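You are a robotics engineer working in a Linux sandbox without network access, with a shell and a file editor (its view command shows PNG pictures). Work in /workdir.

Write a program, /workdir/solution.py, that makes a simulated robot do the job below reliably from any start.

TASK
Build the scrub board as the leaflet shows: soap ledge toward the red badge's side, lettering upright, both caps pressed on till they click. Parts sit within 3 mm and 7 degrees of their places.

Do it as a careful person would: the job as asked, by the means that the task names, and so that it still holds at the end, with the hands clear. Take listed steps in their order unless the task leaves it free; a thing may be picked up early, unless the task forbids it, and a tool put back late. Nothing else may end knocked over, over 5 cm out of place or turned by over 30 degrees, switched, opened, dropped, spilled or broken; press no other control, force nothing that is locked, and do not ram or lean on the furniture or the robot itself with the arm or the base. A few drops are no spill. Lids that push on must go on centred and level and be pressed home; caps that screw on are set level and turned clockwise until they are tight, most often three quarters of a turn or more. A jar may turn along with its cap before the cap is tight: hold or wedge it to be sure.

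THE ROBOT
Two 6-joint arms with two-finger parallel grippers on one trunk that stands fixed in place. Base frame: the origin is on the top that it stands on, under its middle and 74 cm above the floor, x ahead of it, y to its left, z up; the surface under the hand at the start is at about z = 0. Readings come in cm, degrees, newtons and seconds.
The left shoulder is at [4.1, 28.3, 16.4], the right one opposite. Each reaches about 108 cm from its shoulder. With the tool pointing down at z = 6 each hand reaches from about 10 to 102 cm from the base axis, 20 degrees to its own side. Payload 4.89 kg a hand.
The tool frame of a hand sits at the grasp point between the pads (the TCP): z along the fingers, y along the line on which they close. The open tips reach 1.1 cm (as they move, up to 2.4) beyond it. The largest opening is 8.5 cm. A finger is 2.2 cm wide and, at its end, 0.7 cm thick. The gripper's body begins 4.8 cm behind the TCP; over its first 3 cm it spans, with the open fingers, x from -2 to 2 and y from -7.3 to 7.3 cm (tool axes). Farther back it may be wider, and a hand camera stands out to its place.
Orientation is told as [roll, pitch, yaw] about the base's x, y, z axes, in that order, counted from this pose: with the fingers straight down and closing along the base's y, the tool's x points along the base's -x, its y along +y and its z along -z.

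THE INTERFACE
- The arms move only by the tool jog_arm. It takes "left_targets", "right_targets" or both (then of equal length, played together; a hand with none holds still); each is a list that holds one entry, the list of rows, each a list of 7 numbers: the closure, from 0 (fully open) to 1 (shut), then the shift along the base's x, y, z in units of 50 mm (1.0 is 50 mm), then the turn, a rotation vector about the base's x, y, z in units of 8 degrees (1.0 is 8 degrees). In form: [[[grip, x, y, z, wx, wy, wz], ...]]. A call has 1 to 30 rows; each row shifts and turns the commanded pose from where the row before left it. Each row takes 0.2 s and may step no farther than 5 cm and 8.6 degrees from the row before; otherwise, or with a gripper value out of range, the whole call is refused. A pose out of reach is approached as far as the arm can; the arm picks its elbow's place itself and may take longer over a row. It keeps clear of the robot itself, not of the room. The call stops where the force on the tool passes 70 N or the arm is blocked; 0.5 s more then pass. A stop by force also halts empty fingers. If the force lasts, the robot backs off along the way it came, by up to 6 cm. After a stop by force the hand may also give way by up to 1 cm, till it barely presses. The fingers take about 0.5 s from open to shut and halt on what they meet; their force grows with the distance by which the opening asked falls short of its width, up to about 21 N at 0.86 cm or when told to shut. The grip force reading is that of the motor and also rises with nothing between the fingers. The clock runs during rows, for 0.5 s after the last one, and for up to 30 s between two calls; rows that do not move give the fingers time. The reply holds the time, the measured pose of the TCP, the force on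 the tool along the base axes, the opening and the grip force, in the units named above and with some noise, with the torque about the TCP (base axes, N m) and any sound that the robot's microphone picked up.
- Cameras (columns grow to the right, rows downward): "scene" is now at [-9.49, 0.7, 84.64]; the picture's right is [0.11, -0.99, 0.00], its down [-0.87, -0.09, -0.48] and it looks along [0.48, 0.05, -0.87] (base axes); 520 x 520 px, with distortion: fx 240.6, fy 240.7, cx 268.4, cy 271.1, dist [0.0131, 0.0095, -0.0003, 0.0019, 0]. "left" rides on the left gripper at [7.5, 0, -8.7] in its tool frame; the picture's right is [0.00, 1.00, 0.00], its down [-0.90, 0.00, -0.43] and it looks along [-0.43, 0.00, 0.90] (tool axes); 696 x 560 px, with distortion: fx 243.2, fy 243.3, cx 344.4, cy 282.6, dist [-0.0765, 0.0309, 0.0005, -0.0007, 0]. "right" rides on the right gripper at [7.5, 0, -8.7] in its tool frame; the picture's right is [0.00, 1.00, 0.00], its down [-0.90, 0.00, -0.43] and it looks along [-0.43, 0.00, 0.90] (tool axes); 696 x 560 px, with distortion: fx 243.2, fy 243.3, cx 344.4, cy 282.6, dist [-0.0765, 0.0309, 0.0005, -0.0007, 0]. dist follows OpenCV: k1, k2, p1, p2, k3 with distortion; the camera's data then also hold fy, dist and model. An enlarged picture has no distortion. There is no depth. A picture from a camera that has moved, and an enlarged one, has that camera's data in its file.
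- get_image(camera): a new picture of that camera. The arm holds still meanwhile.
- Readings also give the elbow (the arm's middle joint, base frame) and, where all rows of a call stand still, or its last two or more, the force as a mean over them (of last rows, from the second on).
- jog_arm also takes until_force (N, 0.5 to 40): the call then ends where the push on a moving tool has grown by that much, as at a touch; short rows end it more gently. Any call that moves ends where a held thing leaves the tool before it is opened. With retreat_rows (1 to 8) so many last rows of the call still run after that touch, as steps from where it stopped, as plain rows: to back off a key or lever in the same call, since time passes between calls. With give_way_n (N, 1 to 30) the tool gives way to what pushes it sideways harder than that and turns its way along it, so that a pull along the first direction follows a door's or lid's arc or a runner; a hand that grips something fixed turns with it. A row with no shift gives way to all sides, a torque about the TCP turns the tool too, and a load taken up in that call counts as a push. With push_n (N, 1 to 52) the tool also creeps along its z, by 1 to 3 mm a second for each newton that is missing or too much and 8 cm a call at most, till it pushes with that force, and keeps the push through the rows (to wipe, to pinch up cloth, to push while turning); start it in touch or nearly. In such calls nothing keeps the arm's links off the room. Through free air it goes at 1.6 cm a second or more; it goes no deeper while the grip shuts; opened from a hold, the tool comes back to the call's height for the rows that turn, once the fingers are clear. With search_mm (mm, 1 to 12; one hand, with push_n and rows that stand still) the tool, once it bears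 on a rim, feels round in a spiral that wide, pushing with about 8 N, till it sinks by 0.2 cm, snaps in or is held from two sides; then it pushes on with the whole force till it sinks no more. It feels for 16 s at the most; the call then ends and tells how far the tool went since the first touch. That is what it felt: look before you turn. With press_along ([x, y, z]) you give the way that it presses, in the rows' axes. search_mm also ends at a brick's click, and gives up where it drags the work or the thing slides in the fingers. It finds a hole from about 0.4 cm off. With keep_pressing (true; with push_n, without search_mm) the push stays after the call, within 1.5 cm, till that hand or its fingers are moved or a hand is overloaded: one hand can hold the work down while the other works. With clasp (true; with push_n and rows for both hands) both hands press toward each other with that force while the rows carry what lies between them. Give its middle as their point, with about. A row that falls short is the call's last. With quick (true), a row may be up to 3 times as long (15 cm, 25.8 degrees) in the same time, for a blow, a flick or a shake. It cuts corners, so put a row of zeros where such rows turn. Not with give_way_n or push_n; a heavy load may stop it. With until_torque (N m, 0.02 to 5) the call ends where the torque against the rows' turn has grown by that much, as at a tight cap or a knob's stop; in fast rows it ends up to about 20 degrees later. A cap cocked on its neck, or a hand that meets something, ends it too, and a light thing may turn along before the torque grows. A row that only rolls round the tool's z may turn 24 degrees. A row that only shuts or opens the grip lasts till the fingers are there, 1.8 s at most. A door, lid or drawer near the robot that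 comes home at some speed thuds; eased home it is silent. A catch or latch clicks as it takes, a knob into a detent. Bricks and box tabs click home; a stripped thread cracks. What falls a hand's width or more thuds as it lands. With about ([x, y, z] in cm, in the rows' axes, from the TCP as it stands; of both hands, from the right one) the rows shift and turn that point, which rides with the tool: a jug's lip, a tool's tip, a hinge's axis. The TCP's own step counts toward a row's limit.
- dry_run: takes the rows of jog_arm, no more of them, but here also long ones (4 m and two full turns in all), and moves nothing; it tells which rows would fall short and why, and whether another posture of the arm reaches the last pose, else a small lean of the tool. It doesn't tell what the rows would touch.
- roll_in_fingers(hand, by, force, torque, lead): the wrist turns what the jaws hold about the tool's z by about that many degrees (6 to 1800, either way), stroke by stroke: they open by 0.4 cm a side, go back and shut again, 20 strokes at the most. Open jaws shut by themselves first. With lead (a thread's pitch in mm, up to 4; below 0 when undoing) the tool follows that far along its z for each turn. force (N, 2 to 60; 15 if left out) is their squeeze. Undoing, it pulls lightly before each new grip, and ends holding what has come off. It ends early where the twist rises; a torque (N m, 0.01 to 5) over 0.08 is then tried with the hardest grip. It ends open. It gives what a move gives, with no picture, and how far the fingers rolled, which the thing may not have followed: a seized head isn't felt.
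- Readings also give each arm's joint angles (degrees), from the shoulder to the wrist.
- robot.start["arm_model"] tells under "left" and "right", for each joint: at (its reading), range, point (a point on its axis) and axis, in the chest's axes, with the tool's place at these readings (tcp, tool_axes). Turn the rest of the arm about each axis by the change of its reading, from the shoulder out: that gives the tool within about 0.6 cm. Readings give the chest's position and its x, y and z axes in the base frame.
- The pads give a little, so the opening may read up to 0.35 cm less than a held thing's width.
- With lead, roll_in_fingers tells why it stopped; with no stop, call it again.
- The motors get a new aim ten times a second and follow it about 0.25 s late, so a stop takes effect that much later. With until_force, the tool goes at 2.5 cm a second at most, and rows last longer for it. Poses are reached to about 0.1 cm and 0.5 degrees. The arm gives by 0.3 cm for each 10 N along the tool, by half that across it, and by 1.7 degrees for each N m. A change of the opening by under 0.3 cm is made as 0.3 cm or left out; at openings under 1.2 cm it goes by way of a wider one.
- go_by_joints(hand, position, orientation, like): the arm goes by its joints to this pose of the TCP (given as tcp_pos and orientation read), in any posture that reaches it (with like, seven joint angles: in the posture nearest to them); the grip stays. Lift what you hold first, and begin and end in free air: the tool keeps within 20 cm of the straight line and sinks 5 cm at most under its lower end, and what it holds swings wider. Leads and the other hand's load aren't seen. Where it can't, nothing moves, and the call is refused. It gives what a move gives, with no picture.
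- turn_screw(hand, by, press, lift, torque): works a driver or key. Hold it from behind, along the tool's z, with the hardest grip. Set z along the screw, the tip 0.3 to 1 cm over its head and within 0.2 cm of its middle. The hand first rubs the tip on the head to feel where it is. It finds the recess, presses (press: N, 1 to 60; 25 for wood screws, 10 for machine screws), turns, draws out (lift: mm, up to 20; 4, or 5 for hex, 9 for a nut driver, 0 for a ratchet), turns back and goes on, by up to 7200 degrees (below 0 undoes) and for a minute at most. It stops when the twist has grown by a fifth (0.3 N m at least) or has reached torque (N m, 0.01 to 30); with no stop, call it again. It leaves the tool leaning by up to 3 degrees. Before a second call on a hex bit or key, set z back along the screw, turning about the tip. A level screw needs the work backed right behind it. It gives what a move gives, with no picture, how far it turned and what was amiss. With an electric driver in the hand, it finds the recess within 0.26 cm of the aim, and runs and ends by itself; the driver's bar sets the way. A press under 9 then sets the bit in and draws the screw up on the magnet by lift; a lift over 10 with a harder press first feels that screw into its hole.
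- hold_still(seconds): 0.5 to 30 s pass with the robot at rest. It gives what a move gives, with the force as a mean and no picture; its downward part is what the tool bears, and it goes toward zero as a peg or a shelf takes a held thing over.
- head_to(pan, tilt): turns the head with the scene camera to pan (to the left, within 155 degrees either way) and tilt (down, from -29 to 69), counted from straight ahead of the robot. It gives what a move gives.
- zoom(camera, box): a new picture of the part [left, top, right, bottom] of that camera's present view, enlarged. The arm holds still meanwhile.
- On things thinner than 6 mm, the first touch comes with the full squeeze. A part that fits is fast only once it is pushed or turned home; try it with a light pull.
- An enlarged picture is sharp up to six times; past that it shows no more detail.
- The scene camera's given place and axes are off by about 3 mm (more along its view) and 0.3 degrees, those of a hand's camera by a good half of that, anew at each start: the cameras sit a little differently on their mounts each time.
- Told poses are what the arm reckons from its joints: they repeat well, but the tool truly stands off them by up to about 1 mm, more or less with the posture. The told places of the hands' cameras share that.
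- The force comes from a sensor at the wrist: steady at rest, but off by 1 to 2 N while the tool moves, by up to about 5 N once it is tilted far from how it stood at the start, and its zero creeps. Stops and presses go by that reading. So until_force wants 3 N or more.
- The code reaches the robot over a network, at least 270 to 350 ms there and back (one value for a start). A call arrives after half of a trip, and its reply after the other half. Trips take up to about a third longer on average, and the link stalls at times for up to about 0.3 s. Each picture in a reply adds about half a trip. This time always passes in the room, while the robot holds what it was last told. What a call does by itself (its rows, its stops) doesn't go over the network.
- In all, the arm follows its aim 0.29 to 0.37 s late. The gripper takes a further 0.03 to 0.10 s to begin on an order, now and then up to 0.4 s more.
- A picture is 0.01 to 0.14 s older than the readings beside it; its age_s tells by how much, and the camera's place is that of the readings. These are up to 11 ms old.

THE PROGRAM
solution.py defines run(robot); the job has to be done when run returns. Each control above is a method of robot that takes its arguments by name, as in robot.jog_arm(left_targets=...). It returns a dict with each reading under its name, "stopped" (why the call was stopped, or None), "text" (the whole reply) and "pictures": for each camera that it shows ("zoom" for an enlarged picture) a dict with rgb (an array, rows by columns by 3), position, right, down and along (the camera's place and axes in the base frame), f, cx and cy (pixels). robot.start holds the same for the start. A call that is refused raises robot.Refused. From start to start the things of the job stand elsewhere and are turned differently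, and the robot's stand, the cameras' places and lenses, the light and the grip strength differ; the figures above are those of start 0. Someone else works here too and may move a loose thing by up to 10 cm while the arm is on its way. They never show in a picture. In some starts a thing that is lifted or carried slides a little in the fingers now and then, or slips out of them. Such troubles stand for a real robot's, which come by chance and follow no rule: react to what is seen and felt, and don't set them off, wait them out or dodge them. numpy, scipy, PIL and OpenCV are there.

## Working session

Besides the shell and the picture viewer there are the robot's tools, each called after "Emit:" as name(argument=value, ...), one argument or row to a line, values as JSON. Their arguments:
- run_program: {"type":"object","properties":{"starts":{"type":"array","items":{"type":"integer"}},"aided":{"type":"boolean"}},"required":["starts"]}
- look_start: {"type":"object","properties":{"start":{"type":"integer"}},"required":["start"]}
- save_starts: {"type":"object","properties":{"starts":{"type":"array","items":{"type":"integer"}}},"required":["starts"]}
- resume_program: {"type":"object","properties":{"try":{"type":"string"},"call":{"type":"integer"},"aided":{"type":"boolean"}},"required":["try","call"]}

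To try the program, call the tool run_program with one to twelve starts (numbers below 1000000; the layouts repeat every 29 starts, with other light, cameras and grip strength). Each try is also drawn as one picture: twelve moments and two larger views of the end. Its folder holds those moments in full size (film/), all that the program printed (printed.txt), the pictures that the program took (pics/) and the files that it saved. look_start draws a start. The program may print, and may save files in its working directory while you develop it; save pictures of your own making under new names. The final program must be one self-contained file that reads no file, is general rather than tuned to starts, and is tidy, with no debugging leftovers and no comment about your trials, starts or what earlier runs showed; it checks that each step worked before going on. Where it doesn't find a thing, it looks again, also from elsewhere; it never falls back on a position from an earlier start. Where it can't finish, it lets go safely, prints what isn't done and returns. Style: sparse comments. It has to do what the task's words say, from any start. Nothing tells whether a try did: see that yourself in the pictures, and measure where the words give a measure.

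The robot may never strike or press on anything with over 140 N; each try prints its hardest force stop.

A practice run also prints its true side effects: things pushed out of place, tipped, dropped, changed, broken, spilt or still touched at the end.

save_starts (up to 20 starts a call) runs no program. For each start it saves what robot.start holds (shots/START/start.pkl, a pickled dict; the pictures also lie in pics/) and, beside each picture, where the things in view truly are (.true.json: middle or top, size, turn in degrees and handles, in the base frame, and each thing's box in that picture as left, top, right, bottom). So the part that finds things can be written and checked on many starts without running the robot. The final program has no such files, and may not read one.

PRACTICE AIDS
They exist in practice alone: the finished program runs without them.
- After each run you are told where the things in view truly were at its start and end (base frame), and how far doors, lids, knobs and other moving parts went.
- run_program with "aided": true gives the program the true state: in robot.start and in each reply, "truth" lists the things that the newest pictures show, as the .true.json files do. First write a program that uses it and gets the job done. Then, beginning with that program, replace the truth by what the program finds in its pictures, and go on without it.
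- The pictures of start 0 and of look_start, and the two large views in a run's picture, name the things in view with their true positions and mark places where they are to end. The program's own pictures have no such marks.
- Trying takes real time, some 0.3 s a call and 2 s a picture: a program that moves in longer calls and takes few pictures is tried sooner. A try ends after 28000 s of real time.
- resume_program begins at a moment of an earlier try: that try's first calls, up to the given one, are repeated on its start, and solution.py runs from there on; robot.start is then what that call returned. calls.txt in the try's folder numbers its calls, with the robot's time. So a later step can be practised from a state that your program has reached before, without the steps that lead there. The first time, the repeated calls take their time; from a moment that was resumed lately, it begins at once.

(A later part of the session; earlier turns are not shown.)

```bash
cd /workdir && wc -l src/*.py && cat src/a_base.py src/b_shapes.py
```

```text
  238 src/a_base.py
  147 src/b_shapes.py
  175 src/c_vision.py
  259 src/d_find.py
  289 src/e_room.py
  478 src/f_job.py
   77 src/z_dev.py
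 1663 total
"""Builds the scrub board: 4 zinc slats, 3 wooden slats, soap ledge, head panel, crown rail, 2 caps.

Lengths are in cm and angles in degrees. A pose is a 4 x 4 matrix in the base frame.
"""
import collections
import functools
import itertools
import math

import cv2
import numpy as np
from scipy.spatial.transform import Rotation

X, Y, Z = np.eye(3)


# ---------------------------------------------------------------- geometry

def unit(v):
    return np.asarray(v, float) / (np.linalg.norm(v) + 1e-12)


def pose(place=(0, 0, 0), axes=None):
    T = np.eye(4)
    T[:3, 3] = place
    if axes is not None:
        T[:3, :3] = axes
    return T


def shift(x=0.0, y=0.0, z=0.0):
    return pose((x, y, z))


def turn(axis, angle):
    return pose(axes=Rotation.from_rotvec(np.asarray(axis, float) * angle, degrees=True).as_matrix())


def inv(T):
    return pose(-T[:3, :3].T @ T[:3, 3], T[:3, :3].T)


def apply(T, points):
    return np.asarray(points, float) @ T[:3, :3].T + T[:3, 3]


def rotvec(A, B):
    """The turn about the base axes that leads from pose A to pose B."""
    return Rotation.from_matrix(B[:3, :3] @ A[:3, :3].T).as_rotvec(degrees=True)


def angle(u, v):
    return math.degrees(math.acos(np.clip(unit(u) @ unit(v), -1, 1)))


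def distance(A, B):
    return float(np.linalg.norm(A[:3, 3] - B[:3, 3]))


def at_height(T, z):
    return pose((T[0, 3], T[1, 3], z), T[:3, :3])


def flat(x, y, z, yaw):
    return shift(x, y, z) @ turn(Z, yaw)


def heading(T):
    return math.degrees(math.atan2(T[1, 0], T[0, 0]))


def axes_from(z, x):
    z = unit(z)
    x = unit(x - z * (x @ z))
    return np.column_stack([x, np.cross(z, x), z])


def box(x0, x1, y0, y1, z0, z1):
    return np.array([sorted((x0, x1)), sorted((y0, y1)), sorted((z0, z1))], float).T


def box_distance(points, boxes):
    """Signed distance of each point from the nearest box."""
    q = np.abs(points[:, None] - boxes.mean(1)) - (boxes[:, 1] - boxes[:, 0]) / 2
    return (np.linalg.norm(np.maximum(q, 0), axis=-1) + np.minimum(q.max(-1), 0)).min(1)


def box_surface(b, step):
    grids = [np.linspace(lo, hi, max(2, math.ceil((hi - lo) / step) + 1)) for lo, hi in b.T]
    points = np.stack(np.meshgrid(*grids, indexing='ij'), -1).reshape(-1, 3)
    return points[box_distance(points, b[None]) > -1e-6]


def hidden_by(points, eye, boxes, grow):
    """Which points the boxes hide from the eye."""
    d = (eye - points + 1e-9)[:, None]
    t0, t1 = (boxes[:, 0] - grow - points[:, None]) / d, (boxes[:, 1] + grow - points[:, None]) / d
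    near, far = np.minimum(t0, t1).max(-1), np.maximum(t0, t1).min(-1)
    return ((near < far) & (far > 0) & (near < 1)).any(1)


def grid(xs, ys, zs):
    return np.stack(np.meshgrid(xs, ys, zs, indexing='ij'), -1).reshape(-1, 3).astype(float)


def between(A, B, share):
    return pose(A[:3, 3] + (B - A)[:3, 3] * share, turn(rotvec(A, B), share)[:3, :3] @ A[:3, :3])


def straight(A, B, step=4.0, swing=8.0):
    n = max(1, math.ceil(distance(A, B) / step), math.ceil(np.linalg.norm(rotvec(A, B)) / swing))
    return [between(A, B, k / n) for k in range(1, n + 1)]


# ---------------------------------------------------------------- the arms

DOWN = turn(Y, 180)
TRAVEL_Z = 33.5
FULL_OPENING = 8.5
WRIST_BACK = 24.2
UPPER_ARM, MOVING, WRIST = slice(0, 18), slice(8, None), slice(34, None)


def upright_tool(x, y, z, yaw=0.0):
    return flat(x, y, z, yaw) @ DOWN


def camera_pose(picture):
    return pose(picture['position'], np.column_stack([picture[k] for k in ('right', 'down', 'along')]))


def tip_reach(opening):
    return 2.5 - 1.4 * (max(opening - 2.0, 0) / 6.5) ** 2


def hand_boxes(opening):
    """Boxes that enclose the hand, in its tool frame: fingers first, then body, camera and side box."""
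    g, tip = opening / 2, tip_reach(opening)
    boxes = []
    for s in (-1, 1):
        boxes += [box(-1.1, 1.1, s * g, s * (g + 0.7), tip - 3.8, tip),
                  box(-0.9, 0.9, s * (g + 0.6), s * (g + 1.4), tip - 4.4, tip - 0.6),
                  box(-1.95, 1.95, s * g, s * (g + 3.2), -5.0, tip - 4.0),
                  box(-1.5, 1.5, s * (g + 2), s * min(g + 4.8, 7.4), -9.5, tip - 6.0),
                  box(-1.5, 1.5, s * 3, s * 7.1, -9.5, -5.6)]
    return np.array(boxes + [box(-2, 2, -4.3, 4.3, -8, -4.7), box(-3.8, 3.8, -3.8, 3.8, -15, -7.8),
                             box(-5.3, -3, -1.65, 1.65, -12, -8.15), box(3.5, 9.8, -1.3, 1.3, -11.9, -8.1)])


class Arm:
    """One arm with its elbow up: where its links lie for a tool pose, and routes between poses."""

    def __init__(self, name, start):
        self.name = name
        self.side = 1 if name == 'left' else -1
        self.base = np.add(start['arm_model'][name]['point'][0], start['chest position'])
        self.home = upright_tool(self.base[0] + 32, self.base[1] + 3 * self.side, TRAVEL_Z)
        self.held = self.source = None
        self.closure, self.width, self.spheres = 0.0, 0.0, self.links(self.home)
        self.read(start)
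        self.aim = self.tool
        self.picture = start['pictures'][name]
        self.mount = inv(self.tool) @ camera_pose(self.picture)
        self.camera_fix, self.grey = np.zeros(6), None

    def read(self, reply):
        axes = Rotation.from_euler('xyz', reply[self.name + '_orientation'], degrees=True).as_matrix()
        self.tool = pose(reply[self.name + '_tcp_pos'], axes @ DOWN[:3, :3])
        self.opening = reply[self.name + '_grip_width']
        links = self.links(self.tool)
        if links is not None:
            self.spheres = links

    def load(self):
        return self.held.at(self.tool @ self.held.T)

    def wrist(self, place, z):
        """The wrist's middle, the normal of the arm's plane and the axis of the second wrist joint."""
        middle = place - WRIST_BACK * z
        v = middle[:2] - self.base[:2]
        radius = np.linalg.norm(v)
        if radius < 15:
            return None
        a = math.atan2(v[1], v[0]) + self.side * math.asin(13.4 / radius)
        normal = np.array([-math.sin(a), math.cos(a), 0])
        axis = np.cross(z, normal)
        return (middle, normal, unit(axis)) if np.linalg.norm(axis) > 0.4 else None

    def twist(self, T):
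        wrist = self.wrist(T[:3, 3], T[:3, 2])
        return None if wrist is None else math.degrees(math.atan2(wrist[2] @ -T[:3, 1], wrist[2] @ -T[:3, 0]))

    def links(self, T):
        """Spheres (x, y, z, radius) along the links from the shoulder out, or None out of reach."""
        wrist = self.wrist(T[:3, 3], T[:3, 2])
        if wrist is None or abs(self.twist(T)) > 171:
            return None
        middle, normal, axis = wrist
        ahead, inward = np.cross(normal, Z), -self.side * normal
        second = middle - 10 * axis
        first = second - 12.7 * inward
        r, h = (first - self.base) @ ahead, first[2] - self.base[2]
        span = math.hypot(r, h)
        if not 12.5 < span < 79.5:
            return None
        a = math.atan2(h, r) + math.acos((span ** 2 + 42.5 ** 2 - 39.2 ** 2) / (85 * span))
        if a > math.radians(170):
            return None
        elbow = self.base + 42.5 * (math.cos(a) * ahead + math.sin(a) * Z)
        chain = [(self.base - 16 * Z, self.base + 2 * Z, 7.0, 4), (self.base, self.base + 15 * inward, 6.2, 4),
                 (self.base + 13.8 * inward, elbow + 13.8 * inward, 5.6, 10), (elbow + 15 * inward, elbow, 6.2, 4),
                 (elbow, first, 4.6, 12), (first - 2 * inward, second, 4.4, 6), (second, middle, 4.4, 4),
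                 (middle - 2 * T[:3, 2], middle + 8 * T[:3, 2], 4.2, 5)]
        return np.vstack([np.column_stack([np.linspace(p, q, n), np.full(n, size)]) for p, q, size, n in chain])

    def route(self, A, B):
        """Poses from A to B round the arm's base, with the last joint kept off its limit."""
        twists = self.twist(A), self.twist(B)
        if None in twists:
            return None
        ends = [T[:3, 3] - self.base for T in (A, B)]
        polar = [np.array([math.hypot(*v[:2]), math.atan2(v[1], v[0]), v[2]]) for v in ends]
        lean = Rotation.align_vectors([B[:3, 2]], [A[:3, 2]])[0].as_rotvec(degrees=True)
        for n in (1, 2, 3, 4, 6, 8, 11, 14, 18, 23, 30, 38, 48, 60):
            path = [A]
            for s in np.arange(1, n + 1) / n:
                r, a, h = polar[0] + s * (polar[1] - polar[0])
                place = self.base + (r * math.cos(a), r * math.sin(a), h)
                z = turn(lean, s)[:3, :3] @ A[:3, 2]
                wrist = self.wrist(place, z)
                if wrist is None:
                    return None
                path.append(pose(place, axes_from(z, -wrist[2])) @ turn(Z, -twists[0] - s * (twists[1] - twists[0])))
                if distance(*path[-2:]) > 4.2 or np.linalg.norm(rotvec(*path[-2:])) > 8.2:
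                    break
            else:
                return path[1:]
        return None


# ---------------------------------------------------------------- shapes

def edge(p, q, first, second, sharp=True, step=0.5, least=4):
    """Points along an edge: place, direction, the normals of its two faces, and whether it is sharp."""
    p, q = np.array(p, float), np.array(q, float)
    n = int(np.clip(np.linalg.norm(q - p) / step, least, 24))
    places = p + np.outer((np.arange(n) + 0.5) / n, q - p)
    return np.hstack([places, np.tile([*unit(q - p), *first, *second, sharp], (n, 1))])


def box_edges(boxes):
    edges = []
    for b, k, i, j in itertools.product(boxes, range(3), (0, 1), (0, 1)):
        a, c = (k + 1) % 3, (k + 2) % 3
        p, q = b.copy()
        p[a] = q[a] = b[i, a]
        p[c] = q[c] = b[j, c]
        first, second = np.eye(3)[a] * (2 * i - 1), np.eye(3)[c] * (2 * j - 1)
        e = edge(p, q, first, second)
        beside = [box_distance(e[:, :3] + 0.02 * d, boxes) for d in (first - second, second - first)]
        edges.append(e[np.minimum(*beside) > 0])
    return edges


def painted(x, y, z0, z1):
    """A rectangle on the upright face at y."""
    corners, normal = grid([-x, x], [y], [z0, z1])[[0, 1, 3, 2]], Y * np.sign(y)
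    return np.vstack([edge(p, q, normal, normal) for p, q in zip(corners, np.roll(corners, -1, 0))])


def turned(profile, x=0.0, sharp=False, n=24):
    """Edges of a round body about z, from its outline as (radius, z) going up."""
    edges = []
    slopes = [unit((b[1] - a[1], a[0] - b[0])) for a, b in zip(profile, profile[1:])]
    for a in np.arange(n) * 2 * np.pi / n:
        out, before, after = (np.array([math.cos(t), math.sin(t), 0]) for t in a + np.array([0, -1, 1]) * np.pi / n)
        points = [x * X + r * out + z * Z for r, z in profile]
        for k, (s, c) in enumerate(slopes):
            if s > 0.1:
                edges.append(edge(*points[k:k + 2], s * before + c * Z, s * after + c * Z, False, 0.3, 2))
            if k:
                below = slopes[k - 1][0] * out + slopes[k - 1][1] * Z
                edges.append([[*points[k], *np.cross(Z, out), *below, *(s * out + c * Z), sharp]])
    return np.vstack(edges)


class Shape:
    """Boxes that enclose a thing, and the edges by which it is found. x is its length and z its up."""

    def __init__(self, solid=(), marks=(), envelope=(), filling=()):
        self.drawn, self.marks = np.reshape(solid, (-1, 2, 3)), marks
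        self.solid = np.reshape([*solid, *filling], (-1, 2, 3))
        self.boxes = np.array([*self.solid, *envelope])
        self.bounds = np.array([self.boxes[:, 0].min(0), self.boxes[:, 1].max(0)])

    def edges(self):
        return np.vstack([*box_edges(self.drawn), *self.marks])

    def skin(self):
        points = np.vstack([box_surface(b, 0.8) for b in self.boxes])
        return points[box_distance(points, self.boxes) > -0.05]


@functools.cache
def hand_shape(opening):
    return Shape(envelope=hand_boxes(opening))


def centred(x, y, z):
    return box(-x, x, -y, y, -z, z)


def slat_shape(face, rib):
    return Shape([centred(8, 0.27, 1), centred(7.3, face, 1), centred(7.3, 0.65, rib)])


@functools.cache
def frame_shape(steps_done):
    solid, marks, dowels = [box(-8.12, 8.12, -1.2, 1.2, 1.3, BAR_TOP)], [], []
    for s in (-1, 1):
        solid += [box(s * 8.12, s * 10.21, -1.2, 1.2, 1.25, POST_TOP), box(s * 7.22, s * 10.39, -6.2, 6.2, 0, 1.25)]
        for t in (-1, 1):
            solid += [box(s * 7.41, s * 8.12, t * 0.34, t * 1.2, 1.25, POST_TOP - 0.6),
                      box(s * 7.41, s * 8.12, t * 0.55, t * 1.2, POST_TOP - 0.6, POST_TOP)]
        dowels.append(box(s * DOWEL - 0.5, s * DOWEL + 0.5, -0.5, 0.5, POST_TOP, DOWEL_TOP))
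        marks.append(turned([(0.5, POST_TOP), (0.5, DOWEL_TOP - 0.25), (0.33, DOWEL_TOP), (0, DOWEL_TOP)], s * DOWEL))
    filling = [b + seat for kind, seat in STEPS[:steps_done] for b in SHAPES[kind].boxes]
    return Shape(solid, marks, dowels, filling)


def panel_shape():
    border = [painted(x, y, -z, z) for y in (-0.6, 0.6) for x, z in ((6.87, 1.8), (6.68, 1.61))]
    return Shape([centred(8, 0.27, 2.2), centred(7.3, 0.6, 2.2)], border)


def rail_shape():
    holes = np.vstack([turned([(0.7, 0.7), (0.6, 0.7), (0, 0.7)], s * DOWEL, True, 16) for s in (-1, 1)])
    return Shape([centred(10.8, 1.5, 0.7)], [holes, holes * np.append(np.tile([1, 1, -1], 4), 1)])


BOARD_TOP, BAR_TOP, POST_TOP, DOWEL_TOP, DOWEL = 0.9, 3.5, 23.55, 26.2, 9.17
CAP_OUTLINE = [(0, -1.05), (1.1, -1.05), (1.1, 0.55), (0.5, 1.05), (0, 1.05)]
PEGS = [box(x - 0.5, x + 0.5, y - 0.4, y + 0.4, BOARD_TOP, 1.8) for x in (-28.1, -16.3) for y in (10, 12)]
SHAPES = {
    'zinc': slat_shape(0.53, 0.68),
    'wood': slat_shape(0.44, 0.5),
    'ledge': Shape([box(-8, 8, -0.27, 0.27, -0.7, 0.65), box(-7.28, 7.28, -2.98, 0.62, -0.7, 0.65),
                    box(-7.28, 7.28, -2.98, -2.6, -0.7, 1.2)]),
    'panel': panel_shape(),
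    'rail': rail_shape(),
    'cap': Shape(marks=[turned(CAP_OUTLINE, n=32)], envelope=[centred(1.1, 1.1, 1.05)]),
    'board': Shape([box(-32, 32, -13.47, 13.47, 0, 0.8)], envelope=[box(-32, 32, -13.5, 13.5, 0.8, BOARD_TOP), *PEGS]),
    'leaflet': Shape(marks=[painted(21, -0.01, 0, 30)], envelope=[box(-21, 21, 0, 17, 0, 30)]),
}

# The leaflet's steps, with each part's seat in the frame. The badge is on the frame's -y side.
STEPS = [*(('zinc', (0, 0, z)) for z in (4.5, 6.5, 8.5, 10.5)), *(('wood', (0, 0, z)) for z in (12.5, 14.5, 16.5)),
         ('ledge', (0, 0, 18.2)), ('panel', (0, 0, 21.05)), ('rail', (0, 0, 24.25)),
         ('cap', (DOWEL, 0, 26.0)), ('cap', (-DOWEL, 0, 26.0))]


class Thing:
    def __init__(self, kind, T, shape=None):
        self.kind, self.T, self.shape, self.score = kind, T, shape or SHAPES[kind], 0.0

    def at(self, T):
        return Thing(self.kind, T, self.shape)

    @property
    def place(self):
        return apply(self.T, self.shape.bounds.mean(0))

    @property
    def corners(self):
        return apply(self.T, grid(*self.shape.bounds.T))

    def gap(self, points):
        return box_distance(apply(inv(self.T), points), self.shape.boxes)

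    def is_clear_of(self, points, margin):
        local = apply(inv(self.T), points)
        near = box_distance(local, self.shape.bounds[None]) < margin
        return not near.any() or (box_distance(local[near], self.shape.boxes) >= np.broadcast_to(margin, near.shape)[near]).all()
```

```bash
cd /workdir && cat src/f_job.py
```

```text
# ---------------------------------------------------------------- the robot

class Setback(Exception):
    """Something went other than planned; a new look round may put it right."""


class Worker(Room):
    """Moves the arms and takes the pictures."""

    def __init__(self, robot):
        super().__init__(robot.start)
        self.robot, self.stopped, self.heard = robot, None, ''

    def call(self, control, **arguments):
        try:
            reply = getattr(self.robot, control)(**arguments)
        except self.robot.Refused as refusal:
            for arm in self.arms:
                arm.aim = arm.tool
            raise Setback(f'the robot refused: {refusal}') from refusal
        for arm in self.arms:
            if arm.name + '_tcp_pos' in reply:
                arm.read(reply)
        self.stopped, self.heard = reply['stopped'], self.heard + str(reply.get('heard', ''))
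        return reply

    def follow(self, arm, path, **options):
        """Tells whether the hand got to the end of the path."""
        for first in range(0, len(path), 30):
            rows = []
            for T in path[first:first + 30]:
                rows.append([float(v) for v in (arm.closure, *(T - arm.aim)[:3, 3] / 5, *rotvec(arm.aim, T) / 8)])
                arm.aim = T
            self.call('jog_arm', **{arm.name + '_targets': [rows]}, **options)
            if self.stopped or distance(arm.tool, arm.aim) > 1.5 or 'push_n' in options:
                arm.aim = arm.tool
                return False
        return True

    def move(self, arm, *stops, step=2.0, **options):
        legs = [straight(A, B, step, min(8.0, 8 * step)) for A, B in zip((arm.aim, *stops), stops)]
        return self.follow(arm, sum(legs, []), **options)

    def set_opening(self, arm, opening):
        arm.closure = float(np.clip(1 - opening / FULL_OPENING, 0, 1))
        self.follow(arm, [arm.aim] * 3)

    def go(self, arm, goal, opening=None, but=None):
        """Moves by a free way, with the other arm out of it. An empty hand takes the opening at the top."""
        path = self.way(arm, goal, max(opening or 0, arm.opening), but)
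        if path is None and opening is not None and opening < arm.opening - 0.3:
            self.set_opening(arm, opening)
            path = self.way(arm, goal, opening, but)
        if path is None:
            raise Setback(f'no free way for the {arm.name} arm')
        if opening is not None:
            arm.closure = 1 - opening / FULL_OPENING
        if not self.follow(arm, path):
            raise Setback(f'the {arm.name} arm was stopped: {self.stopped}')
        arm.aim = between(arm.aim, arm.tool, 0.5)

    def rise(self, arm, but=None):
        path = self.climb(arm, arm.aim, arm.opening, margin=0.1, but=but, load=arm.held)
        self.follow(arm, path or straight(arm.aim, at_height(arm.aim, TRAVEL_Z), 2.5))

    def park(self, arm):
        if distance(arm.aim, arm.home) > 2:
            self.go(arm, arm.home)

    def look(self, arm, points=None):
        """A new view of the hand's camera, enlarged round the points if there are any."""
        if points is not None:
            wide = self.view(arm, arm.tool)
            size, pixels = np.array(wide.rgb.shape[1::-1]), wide.project(points)
            pixels = np.clip(pixels, 0, size)
            half = size * np.clip((np.ptp(pixels, axis=0) / size).max() * 0.55 + 0.02, 1 / 12, 0.5)
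            middle = np.clip((pixels.min(0) + pixels.max(0)) / 2, half, size - half)
            if half[0] < 0.4 * size[0]:
                reply = self.call('zoom', camera=arm.name, box=[int(v) for v in (*middle - half, *middle + half)])
                return self.view(arm, arm.tool, reply['pictures']['zoom'])
        picture = self.call('get_image', camera=arm.name)['pictures'][arm.name]
        return self.view(arm, arm.tool, picture)

    def look_from(self, eye, thing, points, arms=None, yaw=None):
        arms = arms or sorted(self.arms, key=lambda arm: -arm.side * thing.place[1])
        arm, T = self.viewpoint(arms, points, eye, thing, yaw)
        if arm is None:
            raise Setback(f'no place from which to see the {thing.kind}')
        self.park(self.other(arm))
        self.go(arm, T)
        return self.look(arm, np.vstack([points + step for step in grid([-1, 1], [-1, 1], [0])]))


# ---------------------------------------------------------------- the job

# Where the hands look round from: x, y toward the arm's own side, yaw.
SURVEYS = [[(47, 30, 0), (47, 8, 0), (24, 8, 0), (28, 26, 0)],
           [(30, 34, 70), (52, 22, -90), (38, 0, 90), (20, 14, -60)],
           [(56, 14, 0), (36, 16, 45), (18, 18, 0), (36, 40, -45)]]


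MOST_SETBACKS = 8


class Builder(Worker):
    def __init__(self, robot):
        super().__init__(robot)
        self.done = self.surveys = 0

    def survey(self):
        """Looks round with both hands, each time from other places, and finds all that is not yet built in."""
        views = []
        for arm in self.arms:
            self.park(self.other(arm))
            for x, y, yaw in SURVEYS[0] + (SURVEYS[1 + self.surveys % 2] if self.surveys else []):
                T = upright_tool(x, y * arm.side, TRAVEL_Z, yaw * arm.side)
                if self.way(arm, T, FULL_OPENING):
                    self.go(arm, T, FULL_OPENING)
                    views.append(self.look(arm))
            if arm.grey is None:
                arm.grey = table_colour([v for v in views if v.arm is arm])
        self.surveys += 1
        self.locate_fixed_things(views)
        if self.surveys > 1:
            self.confirm_step(self.arms)
        self.locate_parts(views)

    def locate_fixed_things(self, views):
        board = self.board or find_board(views)
        if board is None or board.score < 0.4:
            raise Setback('the parts board is not in sight')
        self.board, self.fixtures = board, fixtures(*board.place[:2])
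        frame = self.frame and fit(self.frame, (0.3, 0.3, 0.05, 0.3, 0.3, 1.5), views)
        if frame and frame.score > SURE:
            self.frame = frame
        else:
            self.frame = None
            self.study_frame(find_frame(frame_shape(self.done), views, board), views)
        leaflet = find_leaflet(views, board)
        if leaflet and leaflet.score > 0.5:
            self.leaflet = leaflet

    def study_frame(self, frame, views):
        """Looks at the frame from both sides, which tells the badge's side and trues up the cameras."""
        if frame is None or frame.score < 0.4:
            raise Setback('the frame is not in sight')
        close = [self.look_from(frame.place + 8 * side * frame.T[:3, 1], frame, frame.corners, [arm], heading(frame.T) + yaw)
                 for arm in self.arms[::-1] for side, yaw in ((1, 0), (-1, 180))]
        adjust([frame, self.board], [(0.2, 0.2, 0.1, 0.5, 0.5, 0.5), (0.2, 0.2, 0.01, 0.01, 0.01, 0.5)],
               views + close, arms=self.arms)
        for T in sorted((frame.T, frame.T @ turn(Z, 180)), key=lambda T: -T[0, 1]) if frame.score > 0.5 else ():
            badge = apply(T, grid(np.linspace(-2.7, 2.7, 19), [-1.26], [2.1, 2.4, 2.7]))
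            view = self.look_from(frame.place - 19 * T[:3, 1], frame, badge)
            if colour_share('cap', badge, [view], [frame]) > 0.3:
                self.frame = frame.at(T)
                return
        raise Setback('the badge is not in sight')

    def locate_parts(self, views):
        """Finds the loose parts. Where too few of a kind are sure, the doubtful ones get a closer look."""
        self.loose, doubtful = [], []
        fixed, wanted = self.things(), collections.Counter(kind for kind, _ in STEPS[self.done:])
        charts = functools.cache(lambda height: Chart(views, floor_height(self.board, MAP) + height, fixed))
        self.bare = cv2.erode(cv2.blur(charts(1.1).evidence('table'), (3, 3)), np.ones((9, 9))) > 0.6
        for kind in filter(wanted.get, ('cap', 'ledge', 'wood', 'rail', 'panel', 'zinc')):
            found = (find_caps(views, fixed, charts) if kind == 'cap'
                     else find_bars(kind, wanted[kind], views, self.board, self.things(), charts))
            self.loose += [t for t in found[:wanted[kind]] if t.score > SURE]
            doubtful += [t for t in found[:wanted[kind] + 2] if t not in self.loose]
        for part in sorted(doubtful, key=lambda t: -t.score):
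            missing = sum(t.kind == part.kind for t in self.loose) < wanted[part.kind]
            if missing and all(t.gap(body_points(part)).mean() > 0.5 for t in self.loose):
                self.inspect(part)

    def inspect(self, part):
        """Looks closely at a part from two sides. Gives its new fit, or None if it is not there, and the views."""
        others, across = self.things(part), unit(np.cross(Z, part.T[:3, 0])) if part.kind != 'cap' else Y
        views = [self.look_from(part.place + 13 * side * across, part, part.corners) for side in (1, -1)]
        if part.kind == 'cap':
            seen = fit_cap(part.place, views, self.board, others)
        else:
            rolls = [roll for *_, some in LIES[part.kind] for roll in some]
            seen = fit_bar(part.kind, *part.place[:2], heading(part.T), rolls, views, self.board, others)
        self.loose = [t for t in self.loose if t is not part]
        if seen.score < 0.47:
            return None, views
        if part.kind == 'panel':
            up = lettering_up(seen, views, others)
            if abs(up) < 0.1:
                return None, views
            seen.T = seen.T if up > 0 else seen.T @ turn(Y, 180)
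        self.loose.append(seen)
        return seen, views

    def take(self, arm, part, grasp, opening, views=()):
        """Closes the hand on a part, after a last look from close by."""
        self.go(arm, grasp_pose(part, grasp) @ BACK_OFF, opening, part)
        view, others = self.look(arm), self.things(part)
        if fit(part, (0.2, 0.2, 0.2, 2, 2, 2), [view], others).score < 0.3:
            raise Setback(f'the {part.kind} is no longer where it was')
        goal = grasp_pose(fit(part, (0.15, 0.15, 0.1, 2, 1, 1), [*views, view], others), grasp)
        self.move(arm, goal @ shift(z=-3.5), step=1.0)
        if not self.move(arm, goal, step=0.4, until_force=5):
            self.follow(arm, [arm.aim @ shift(z=-0.25)])
        if distance(arm.tool, goal) < 0.7:
            self.set_opening(arm, 0)
        if distance(arm.tool, goal) > 0.7 or not -0.5 < arm.opening - grasp.width < 0.3:
            self.set_opening(arm, opening)
            self.move(arm, arm.aim @ BACK_OFF, step=1.5)
            raise Setback(f'the grip on the {part.kind} failed')
        arm.held, arm.width = part.at(inv(grasp.T)), grasp.width
        self.loose = [t for t in self.loose if t is not part]

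    def check_hold(self, arm, views=()):
        """Makes sure that the part is still in the hand and, given views, measures how it sits there."""
        kind = arm.held.kind
        if arm.opening < arm.width - 0.6:
            arm.held = None
            raise Setback(f'the {kind} slipped out')
        if not views:
            return
        load, others = arm.load(), self.things()
        closing = np.abs(arm.held.T[1, :3])
        if kind == 'cap':
            load.T = pose(load.place, axes_from(load.T[:3, 2], np.cross(arm.tool[:3, 1], load.T[:3, 2])))
            closing = Y
        doubt = np.hstack([0.03 + 0.2 * (1 - closing), 0.4 + 2 * closing])
        seen = fit(load, doubt, views, others)
        if seen.score < SURE:
            swung = [load.at(arm.tool @ turn(Y, a) @ inv(arm.tool) @ load.T) for a in range(-30, 31, 6)]
            seen = best_of([seen, *(fit(t, doubt * (1 + 1.5 * (doubt == doubt[:3].max())), views, others) for t in swung)])
        if seen.score < 0.3:
            raise Setback(f'the {kind} is not seen in the hand')
        arm.held = seen.at(inv(arm.tool) @ seen.T)
        arm.held.score = seen.score

    def release(self, arm):
        self.set_opening(arm, arm.width + 1.6)
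        part, arm.held, arm.source = arm.load(), None, None
        return part

    def set_down(self, arm):
        self.park(self.other(arm))
        goal = self.plan_set_down(arm)
        goal = arm.source if goal is None else goal
        if goal is None:
            raise Setback(f'no free spot for the {arm.held.kind}')
        self.go(arm, shift(z=2) @ goal)
        self.check_hold(arm)
        self.move(arm, shift(z=-0.1) @ goal, step=0.25, until_force=3)
        part = self.release(arm)
        self.loose.append(part)
        self.move(arm, arm.aim @ shift(z=-4), step=1.0)
        self.rise(arm, part)
        return part

    def hand_over(self, giver, seat):
        taker = self.other(giver)
        self.park(taker)
        plan = self.plan_handover(giver, seat)
        if plan is None:
            raise Setback(f'no room to turn the {giver.held.kind}')
        self.go(giver, plan[0])
        view = self.look(giver)
        self.check_hold(giver, [view])
        self.take(taker, giver.load(), plan[1], plan[1].width + 2, [view])
        self.release(giver)
        self.move(giver, giver.aim @ BACK_OFF, step=1.0)
        self.park(giver)
        return taker

    def pick(self, part, seat=None):
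        """Picks the part up and gives the arm that holds it, or None if it is not there or out of reach."""
        part, views = self.inspect(part)
        plan = part and self.plan_pick(part, seat)
        if not plan:
            return None
        arm = plan.arm
        self.park(self.other(arm))
        self.take(arm, part, plan.grasp, plan.opening, views)
        arm.source = arm.aim
        self.rise(arm)
        self.check_hold(arm)
        return arm

    def fetch(self, kind, seat):
        parts = [t for t in self.loose if t.kind == kind]
        if len(parts) > 1 and kind != 'cap':
            parts.sort(key=lambda t: getattr(self.plan_pick(t, seat), 'cost', 99) - 5 * t.score)
        return next(filter(None, (self.pick(t, seat) for t in parts)), None)

    def regrip(self, arm, seat):
        if arm.held.kind == 'cap' or any(lean(look @ inv(arm.held.T)) < 50 for look in same_looks(arm.held.kind)):
            return self.pick(self.set_down(arm), seat)
        return self.hand_over(arm, seat)

    def side_views(self, holder):
        """What the other hand sees of the frame's top, shifted so that the frame lies where the holder sees it."""
        view = self.look(self.other(holder), apply(self.frame.T, grid([-11, 11], [-2, 2], [17, 29])))
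        seen = fit(self.frame, (0.15, 0.15, 0.1, 0.1, 0.1, 0.2), [view], [holder.load()])
        view.told = self.frame.T @ inv(seen.T) @ view.told
        view.correct()
        return [view] if seen.score > 0.4 else []

    def track_frame(self, arm, views):
        views[-1].blockers.append(arm.load())
        frame = fit(self.frame, (0.25, 0.25, 0.04, 0.3, 0.1, 1.0), views)
        views[-1].blockers.pop()
        if frame.score < 0.35:
            raise Setback('the frame is no longer where it was')
        self.frame = frame

    def over_seat(self, arm, seated, height, aside=0.0):
        return self.frame.T @ shift(0, aside, height) @ seated @ inv(arm.held.T)

    def insert(self, arm, seat):
        """Lines the held part up with the frame, lowers it as far as the hand can go, and lets it go.
        Tells whether that worked."""
        def plan():
            return self.seating(arm, arm.held.kind, inv(arm.held.T), arm.width, seat)

        if not plan():
            return False
        entry, watcher, up = entry_height(arm.held.kind, seat), self.other(arm), self.frame.T[:3, 2]
        beside = self.over_seat(arm, plan()[0], entry, math.copysign(5, (inv(self.frame.T) @ arm.aim)[1, 3]))
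        self.go(arm, at_height(beside, max(TRAVEL_Z, beside[2, 3])))
        first = self.look(arm)
        self.track_frame(arm, [first])
        self.check_hold(arm, [first])
        first.blockers.append(arm.load())
        for attempt in range(3):
            if not plan():
                break
            self.go(arm, self.over_seat(arm, plan()[0], entry + 0.3))
            post = None if attempt else self.lookout(arm, arm.aim, seat)
            if post is not None:
                self.go(watcher, post)
            view = self.look(arm)
            self.track_frame(arm, [first, view])
            self.check_hold(arm, [view, *self.side_views(arm)])
            if plan():
                seated, lowest = plan()
                top = self.over_seat(arm, seated, entry + 1.5)
                went_in = self.lower(arm, seated, lowest, entry)
                if went_in:
                    self.release(arm)
                self.move(arm, shift(*up * ((top - arm.aim)[:3, 3] @ up)) @ arm.aim)
                if went_in:
                    break
        self.park(watcher)
        return arm.held is None

    def lower(self, arm, seated, lowest, entry):
        """Tells whether the part went in. It is checked once its ends should be in the frame."""
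        def descend(*stops, step=0.25, force=4):
            self.move(arm, *stops, step=step, until_force=force)
            self.check_hold(arm)
            return (inv(self.frame.T @ shift(*seated[:3, 3])) @ arm.load().T)[2, 3]

        inside, kind = entry - ENTRY_GAP - 1.2, arm.held.kind
        if kind == 'cap':
            return descend(self.over_seat(arm, seated, entry), self.over_seat(arm, seated, 0), step=0.2) < entry - ENTRY_GAP - 0.25
        stops = [self.over_seat(arm, seated, h) for h in (entry, inside)] if kind == 'rail' else self.way_in(arm, seated)
        if descend(*stops, force=5 if kind == 'rail' else 9) > inside + 0.3:
            return False
        self.check_hold(arm, [self.look(arm), *self.side_views(arm)])
        if np.abs(apply(inv(self.frame.T), arm.load().corners)[:, 2].reshape(2, 4).min(1)
                  - (seated[2, 3] + inside + SHAPES[kind].bounds[0, 2])).max() > 0.7:
            return False
        goal = self.over_seat(arm, seated, lowest or -0.1)
        return any(descend(goal, step=0.5, force=force) < lowest + 0.4 for force in (4, 7))

    def press_cap(self, seat, arms):
        """Presses the cap with the shut fingertips; tells whether it clicked."""
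        above = self.frame.T @ shift(*seat) @ shift(z=1.05 + tip_reach(0) + 1.5)
        options = [(arm, above @ turn(Z, yaw) @ DOWN) for arm in arms for yaw in range(0, 360, 30)]
        options = [(arm, T) for arm, T in options if self.is_free(arm, T, 0, rival=self.parked(arm))]
        if not options:
            return False
        arm, T = min(options, key=lambda o: distance(o[0].aim, o[1]) + abs(o[0].twist(o[1]) - o[0].twist(o[0].aim)) / 30)
        self.park(self.other(arm))
        self.go(arm, T @ shift(z=-2), 0)
        self.set_opening(arm, 0)
        self.move(arm, T, step=1)
        self.move(arm, T @ shift(z=1.8), step=0.2, until_force=4)
        for force in (16, 26, 36):
            if not self.clicked():
                self.follow(arm, [arm.aim] * 8, push_n=force)
        self.move(arm, arm.aim @ shift(z=-4), step=1)
        return self.clicked()

    def clicked(self):
        return 'snap' in self.heard or 'click' in self.heard

    def is_seated(self, step, arms=None):
        """Looks from the side whether the part of this step is in its seat."""
        kind, seat = STEPS[step]
        part = Thing(kind, self.frame.T @ shift(*seat))
        points = np.vstack([part.corners, part.place + 3 * self.frame.T[:3, :3].T, part.place - 3 * self.frame.T[:3, :3].T])
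        toward = -1 if kind == 'ledge' else np.sign(-self.frame.T[0, 1])
        view = self.look_from(part.place + 14 * toward * self.frame.T[:3, 1], self.frame, points, arms)
        seen = fit(part, (0.15, 0.1, 0.15, 3, 0.7, 0.5), [view], [self.frame])
        self.seen = seen
        return seen.score > 0.45 and distance(seen.T, part.T) < 0.45

    def clear_the_way(self):
        """Moves aside those parts that the frame would shut in after the next step."""
        now, later = self.frame, Thing('frame', self.frame.T, frame_shape(self.done + 1))
        for part in [t for t in self.loose if now.gap(t.corners).min() < 8]:
            self.frame = later
            blocked = self.plan_pick(part) is None
            self.frame = now
            if blocked and self.plan_pick(part):
                arm = self.pick(part)
                if arm:
                    self.set_down(arm)

    def do_step(self):
        kind, seat = STEPS[self.done]
        self.clear_the_way()
        arm, self.heard = self.fetch(kind, seat), ''
        for tries in range(7):
            if arm is None or tries == 6:
                raise Setback(f'the {kind} does not go in' if arm else f'no {kind} can be picked up')
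            if self.insert(arm, seat):
                break
            arm = self.regrip(arm, seat)
        if not self.confirm_step([arm]):
            raise Setback(f'the {kind} is not in its seat')

    def confirm_step(self, arms):
        """Goes on to the next step if the part of this one is in its seat. A cap is pressed home first."""
        kind, seat = STEPS[self.done]
        if not self.is_seated(self.done, arms):
            return False
        if kind == 'cap' and not (self.clicked() or self.press_cap(seat, arms)):
            raise Setback('the cap did not click')
        self.done, self.heard = self.done + 1, ''
        self.frame = Thing('frame', self.frame.T, frame_shape(self.done))
        return True

    def let_go(self):
        for arm in self.arms:
            if arm.held:
                self.rise(arm)
                self.set_down(arm)

    def build(self):
        setbacks, lost = 0, True
        while self.done < len(STEPS) and setbacks < MOST_SETBACKS:
            try:
                if lost:
                    self.let_go()
                    self.survey()
                    lost = False
                else:
                    self.do_step()
            except Setback as setback:
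                print(f'Step {self.done + 1}: {setback}.')
                setbacks, lost = setbacks + 1, True

    def finish(self):
        self.let_go()
        for arm in self.arms:
            self.park(arm)


def run(robot):
    builder = Builder(robot)
    builder.build()
    try:
        builder.finish()
    except Setback as setback:
        print(f'At the end: {setback}.')
    missing = [kind for kind, _ in STEPS[builder.done:]]
    print('Not done: ' + ', '.join(missing) if missing else 'The scrub board is built.')
```

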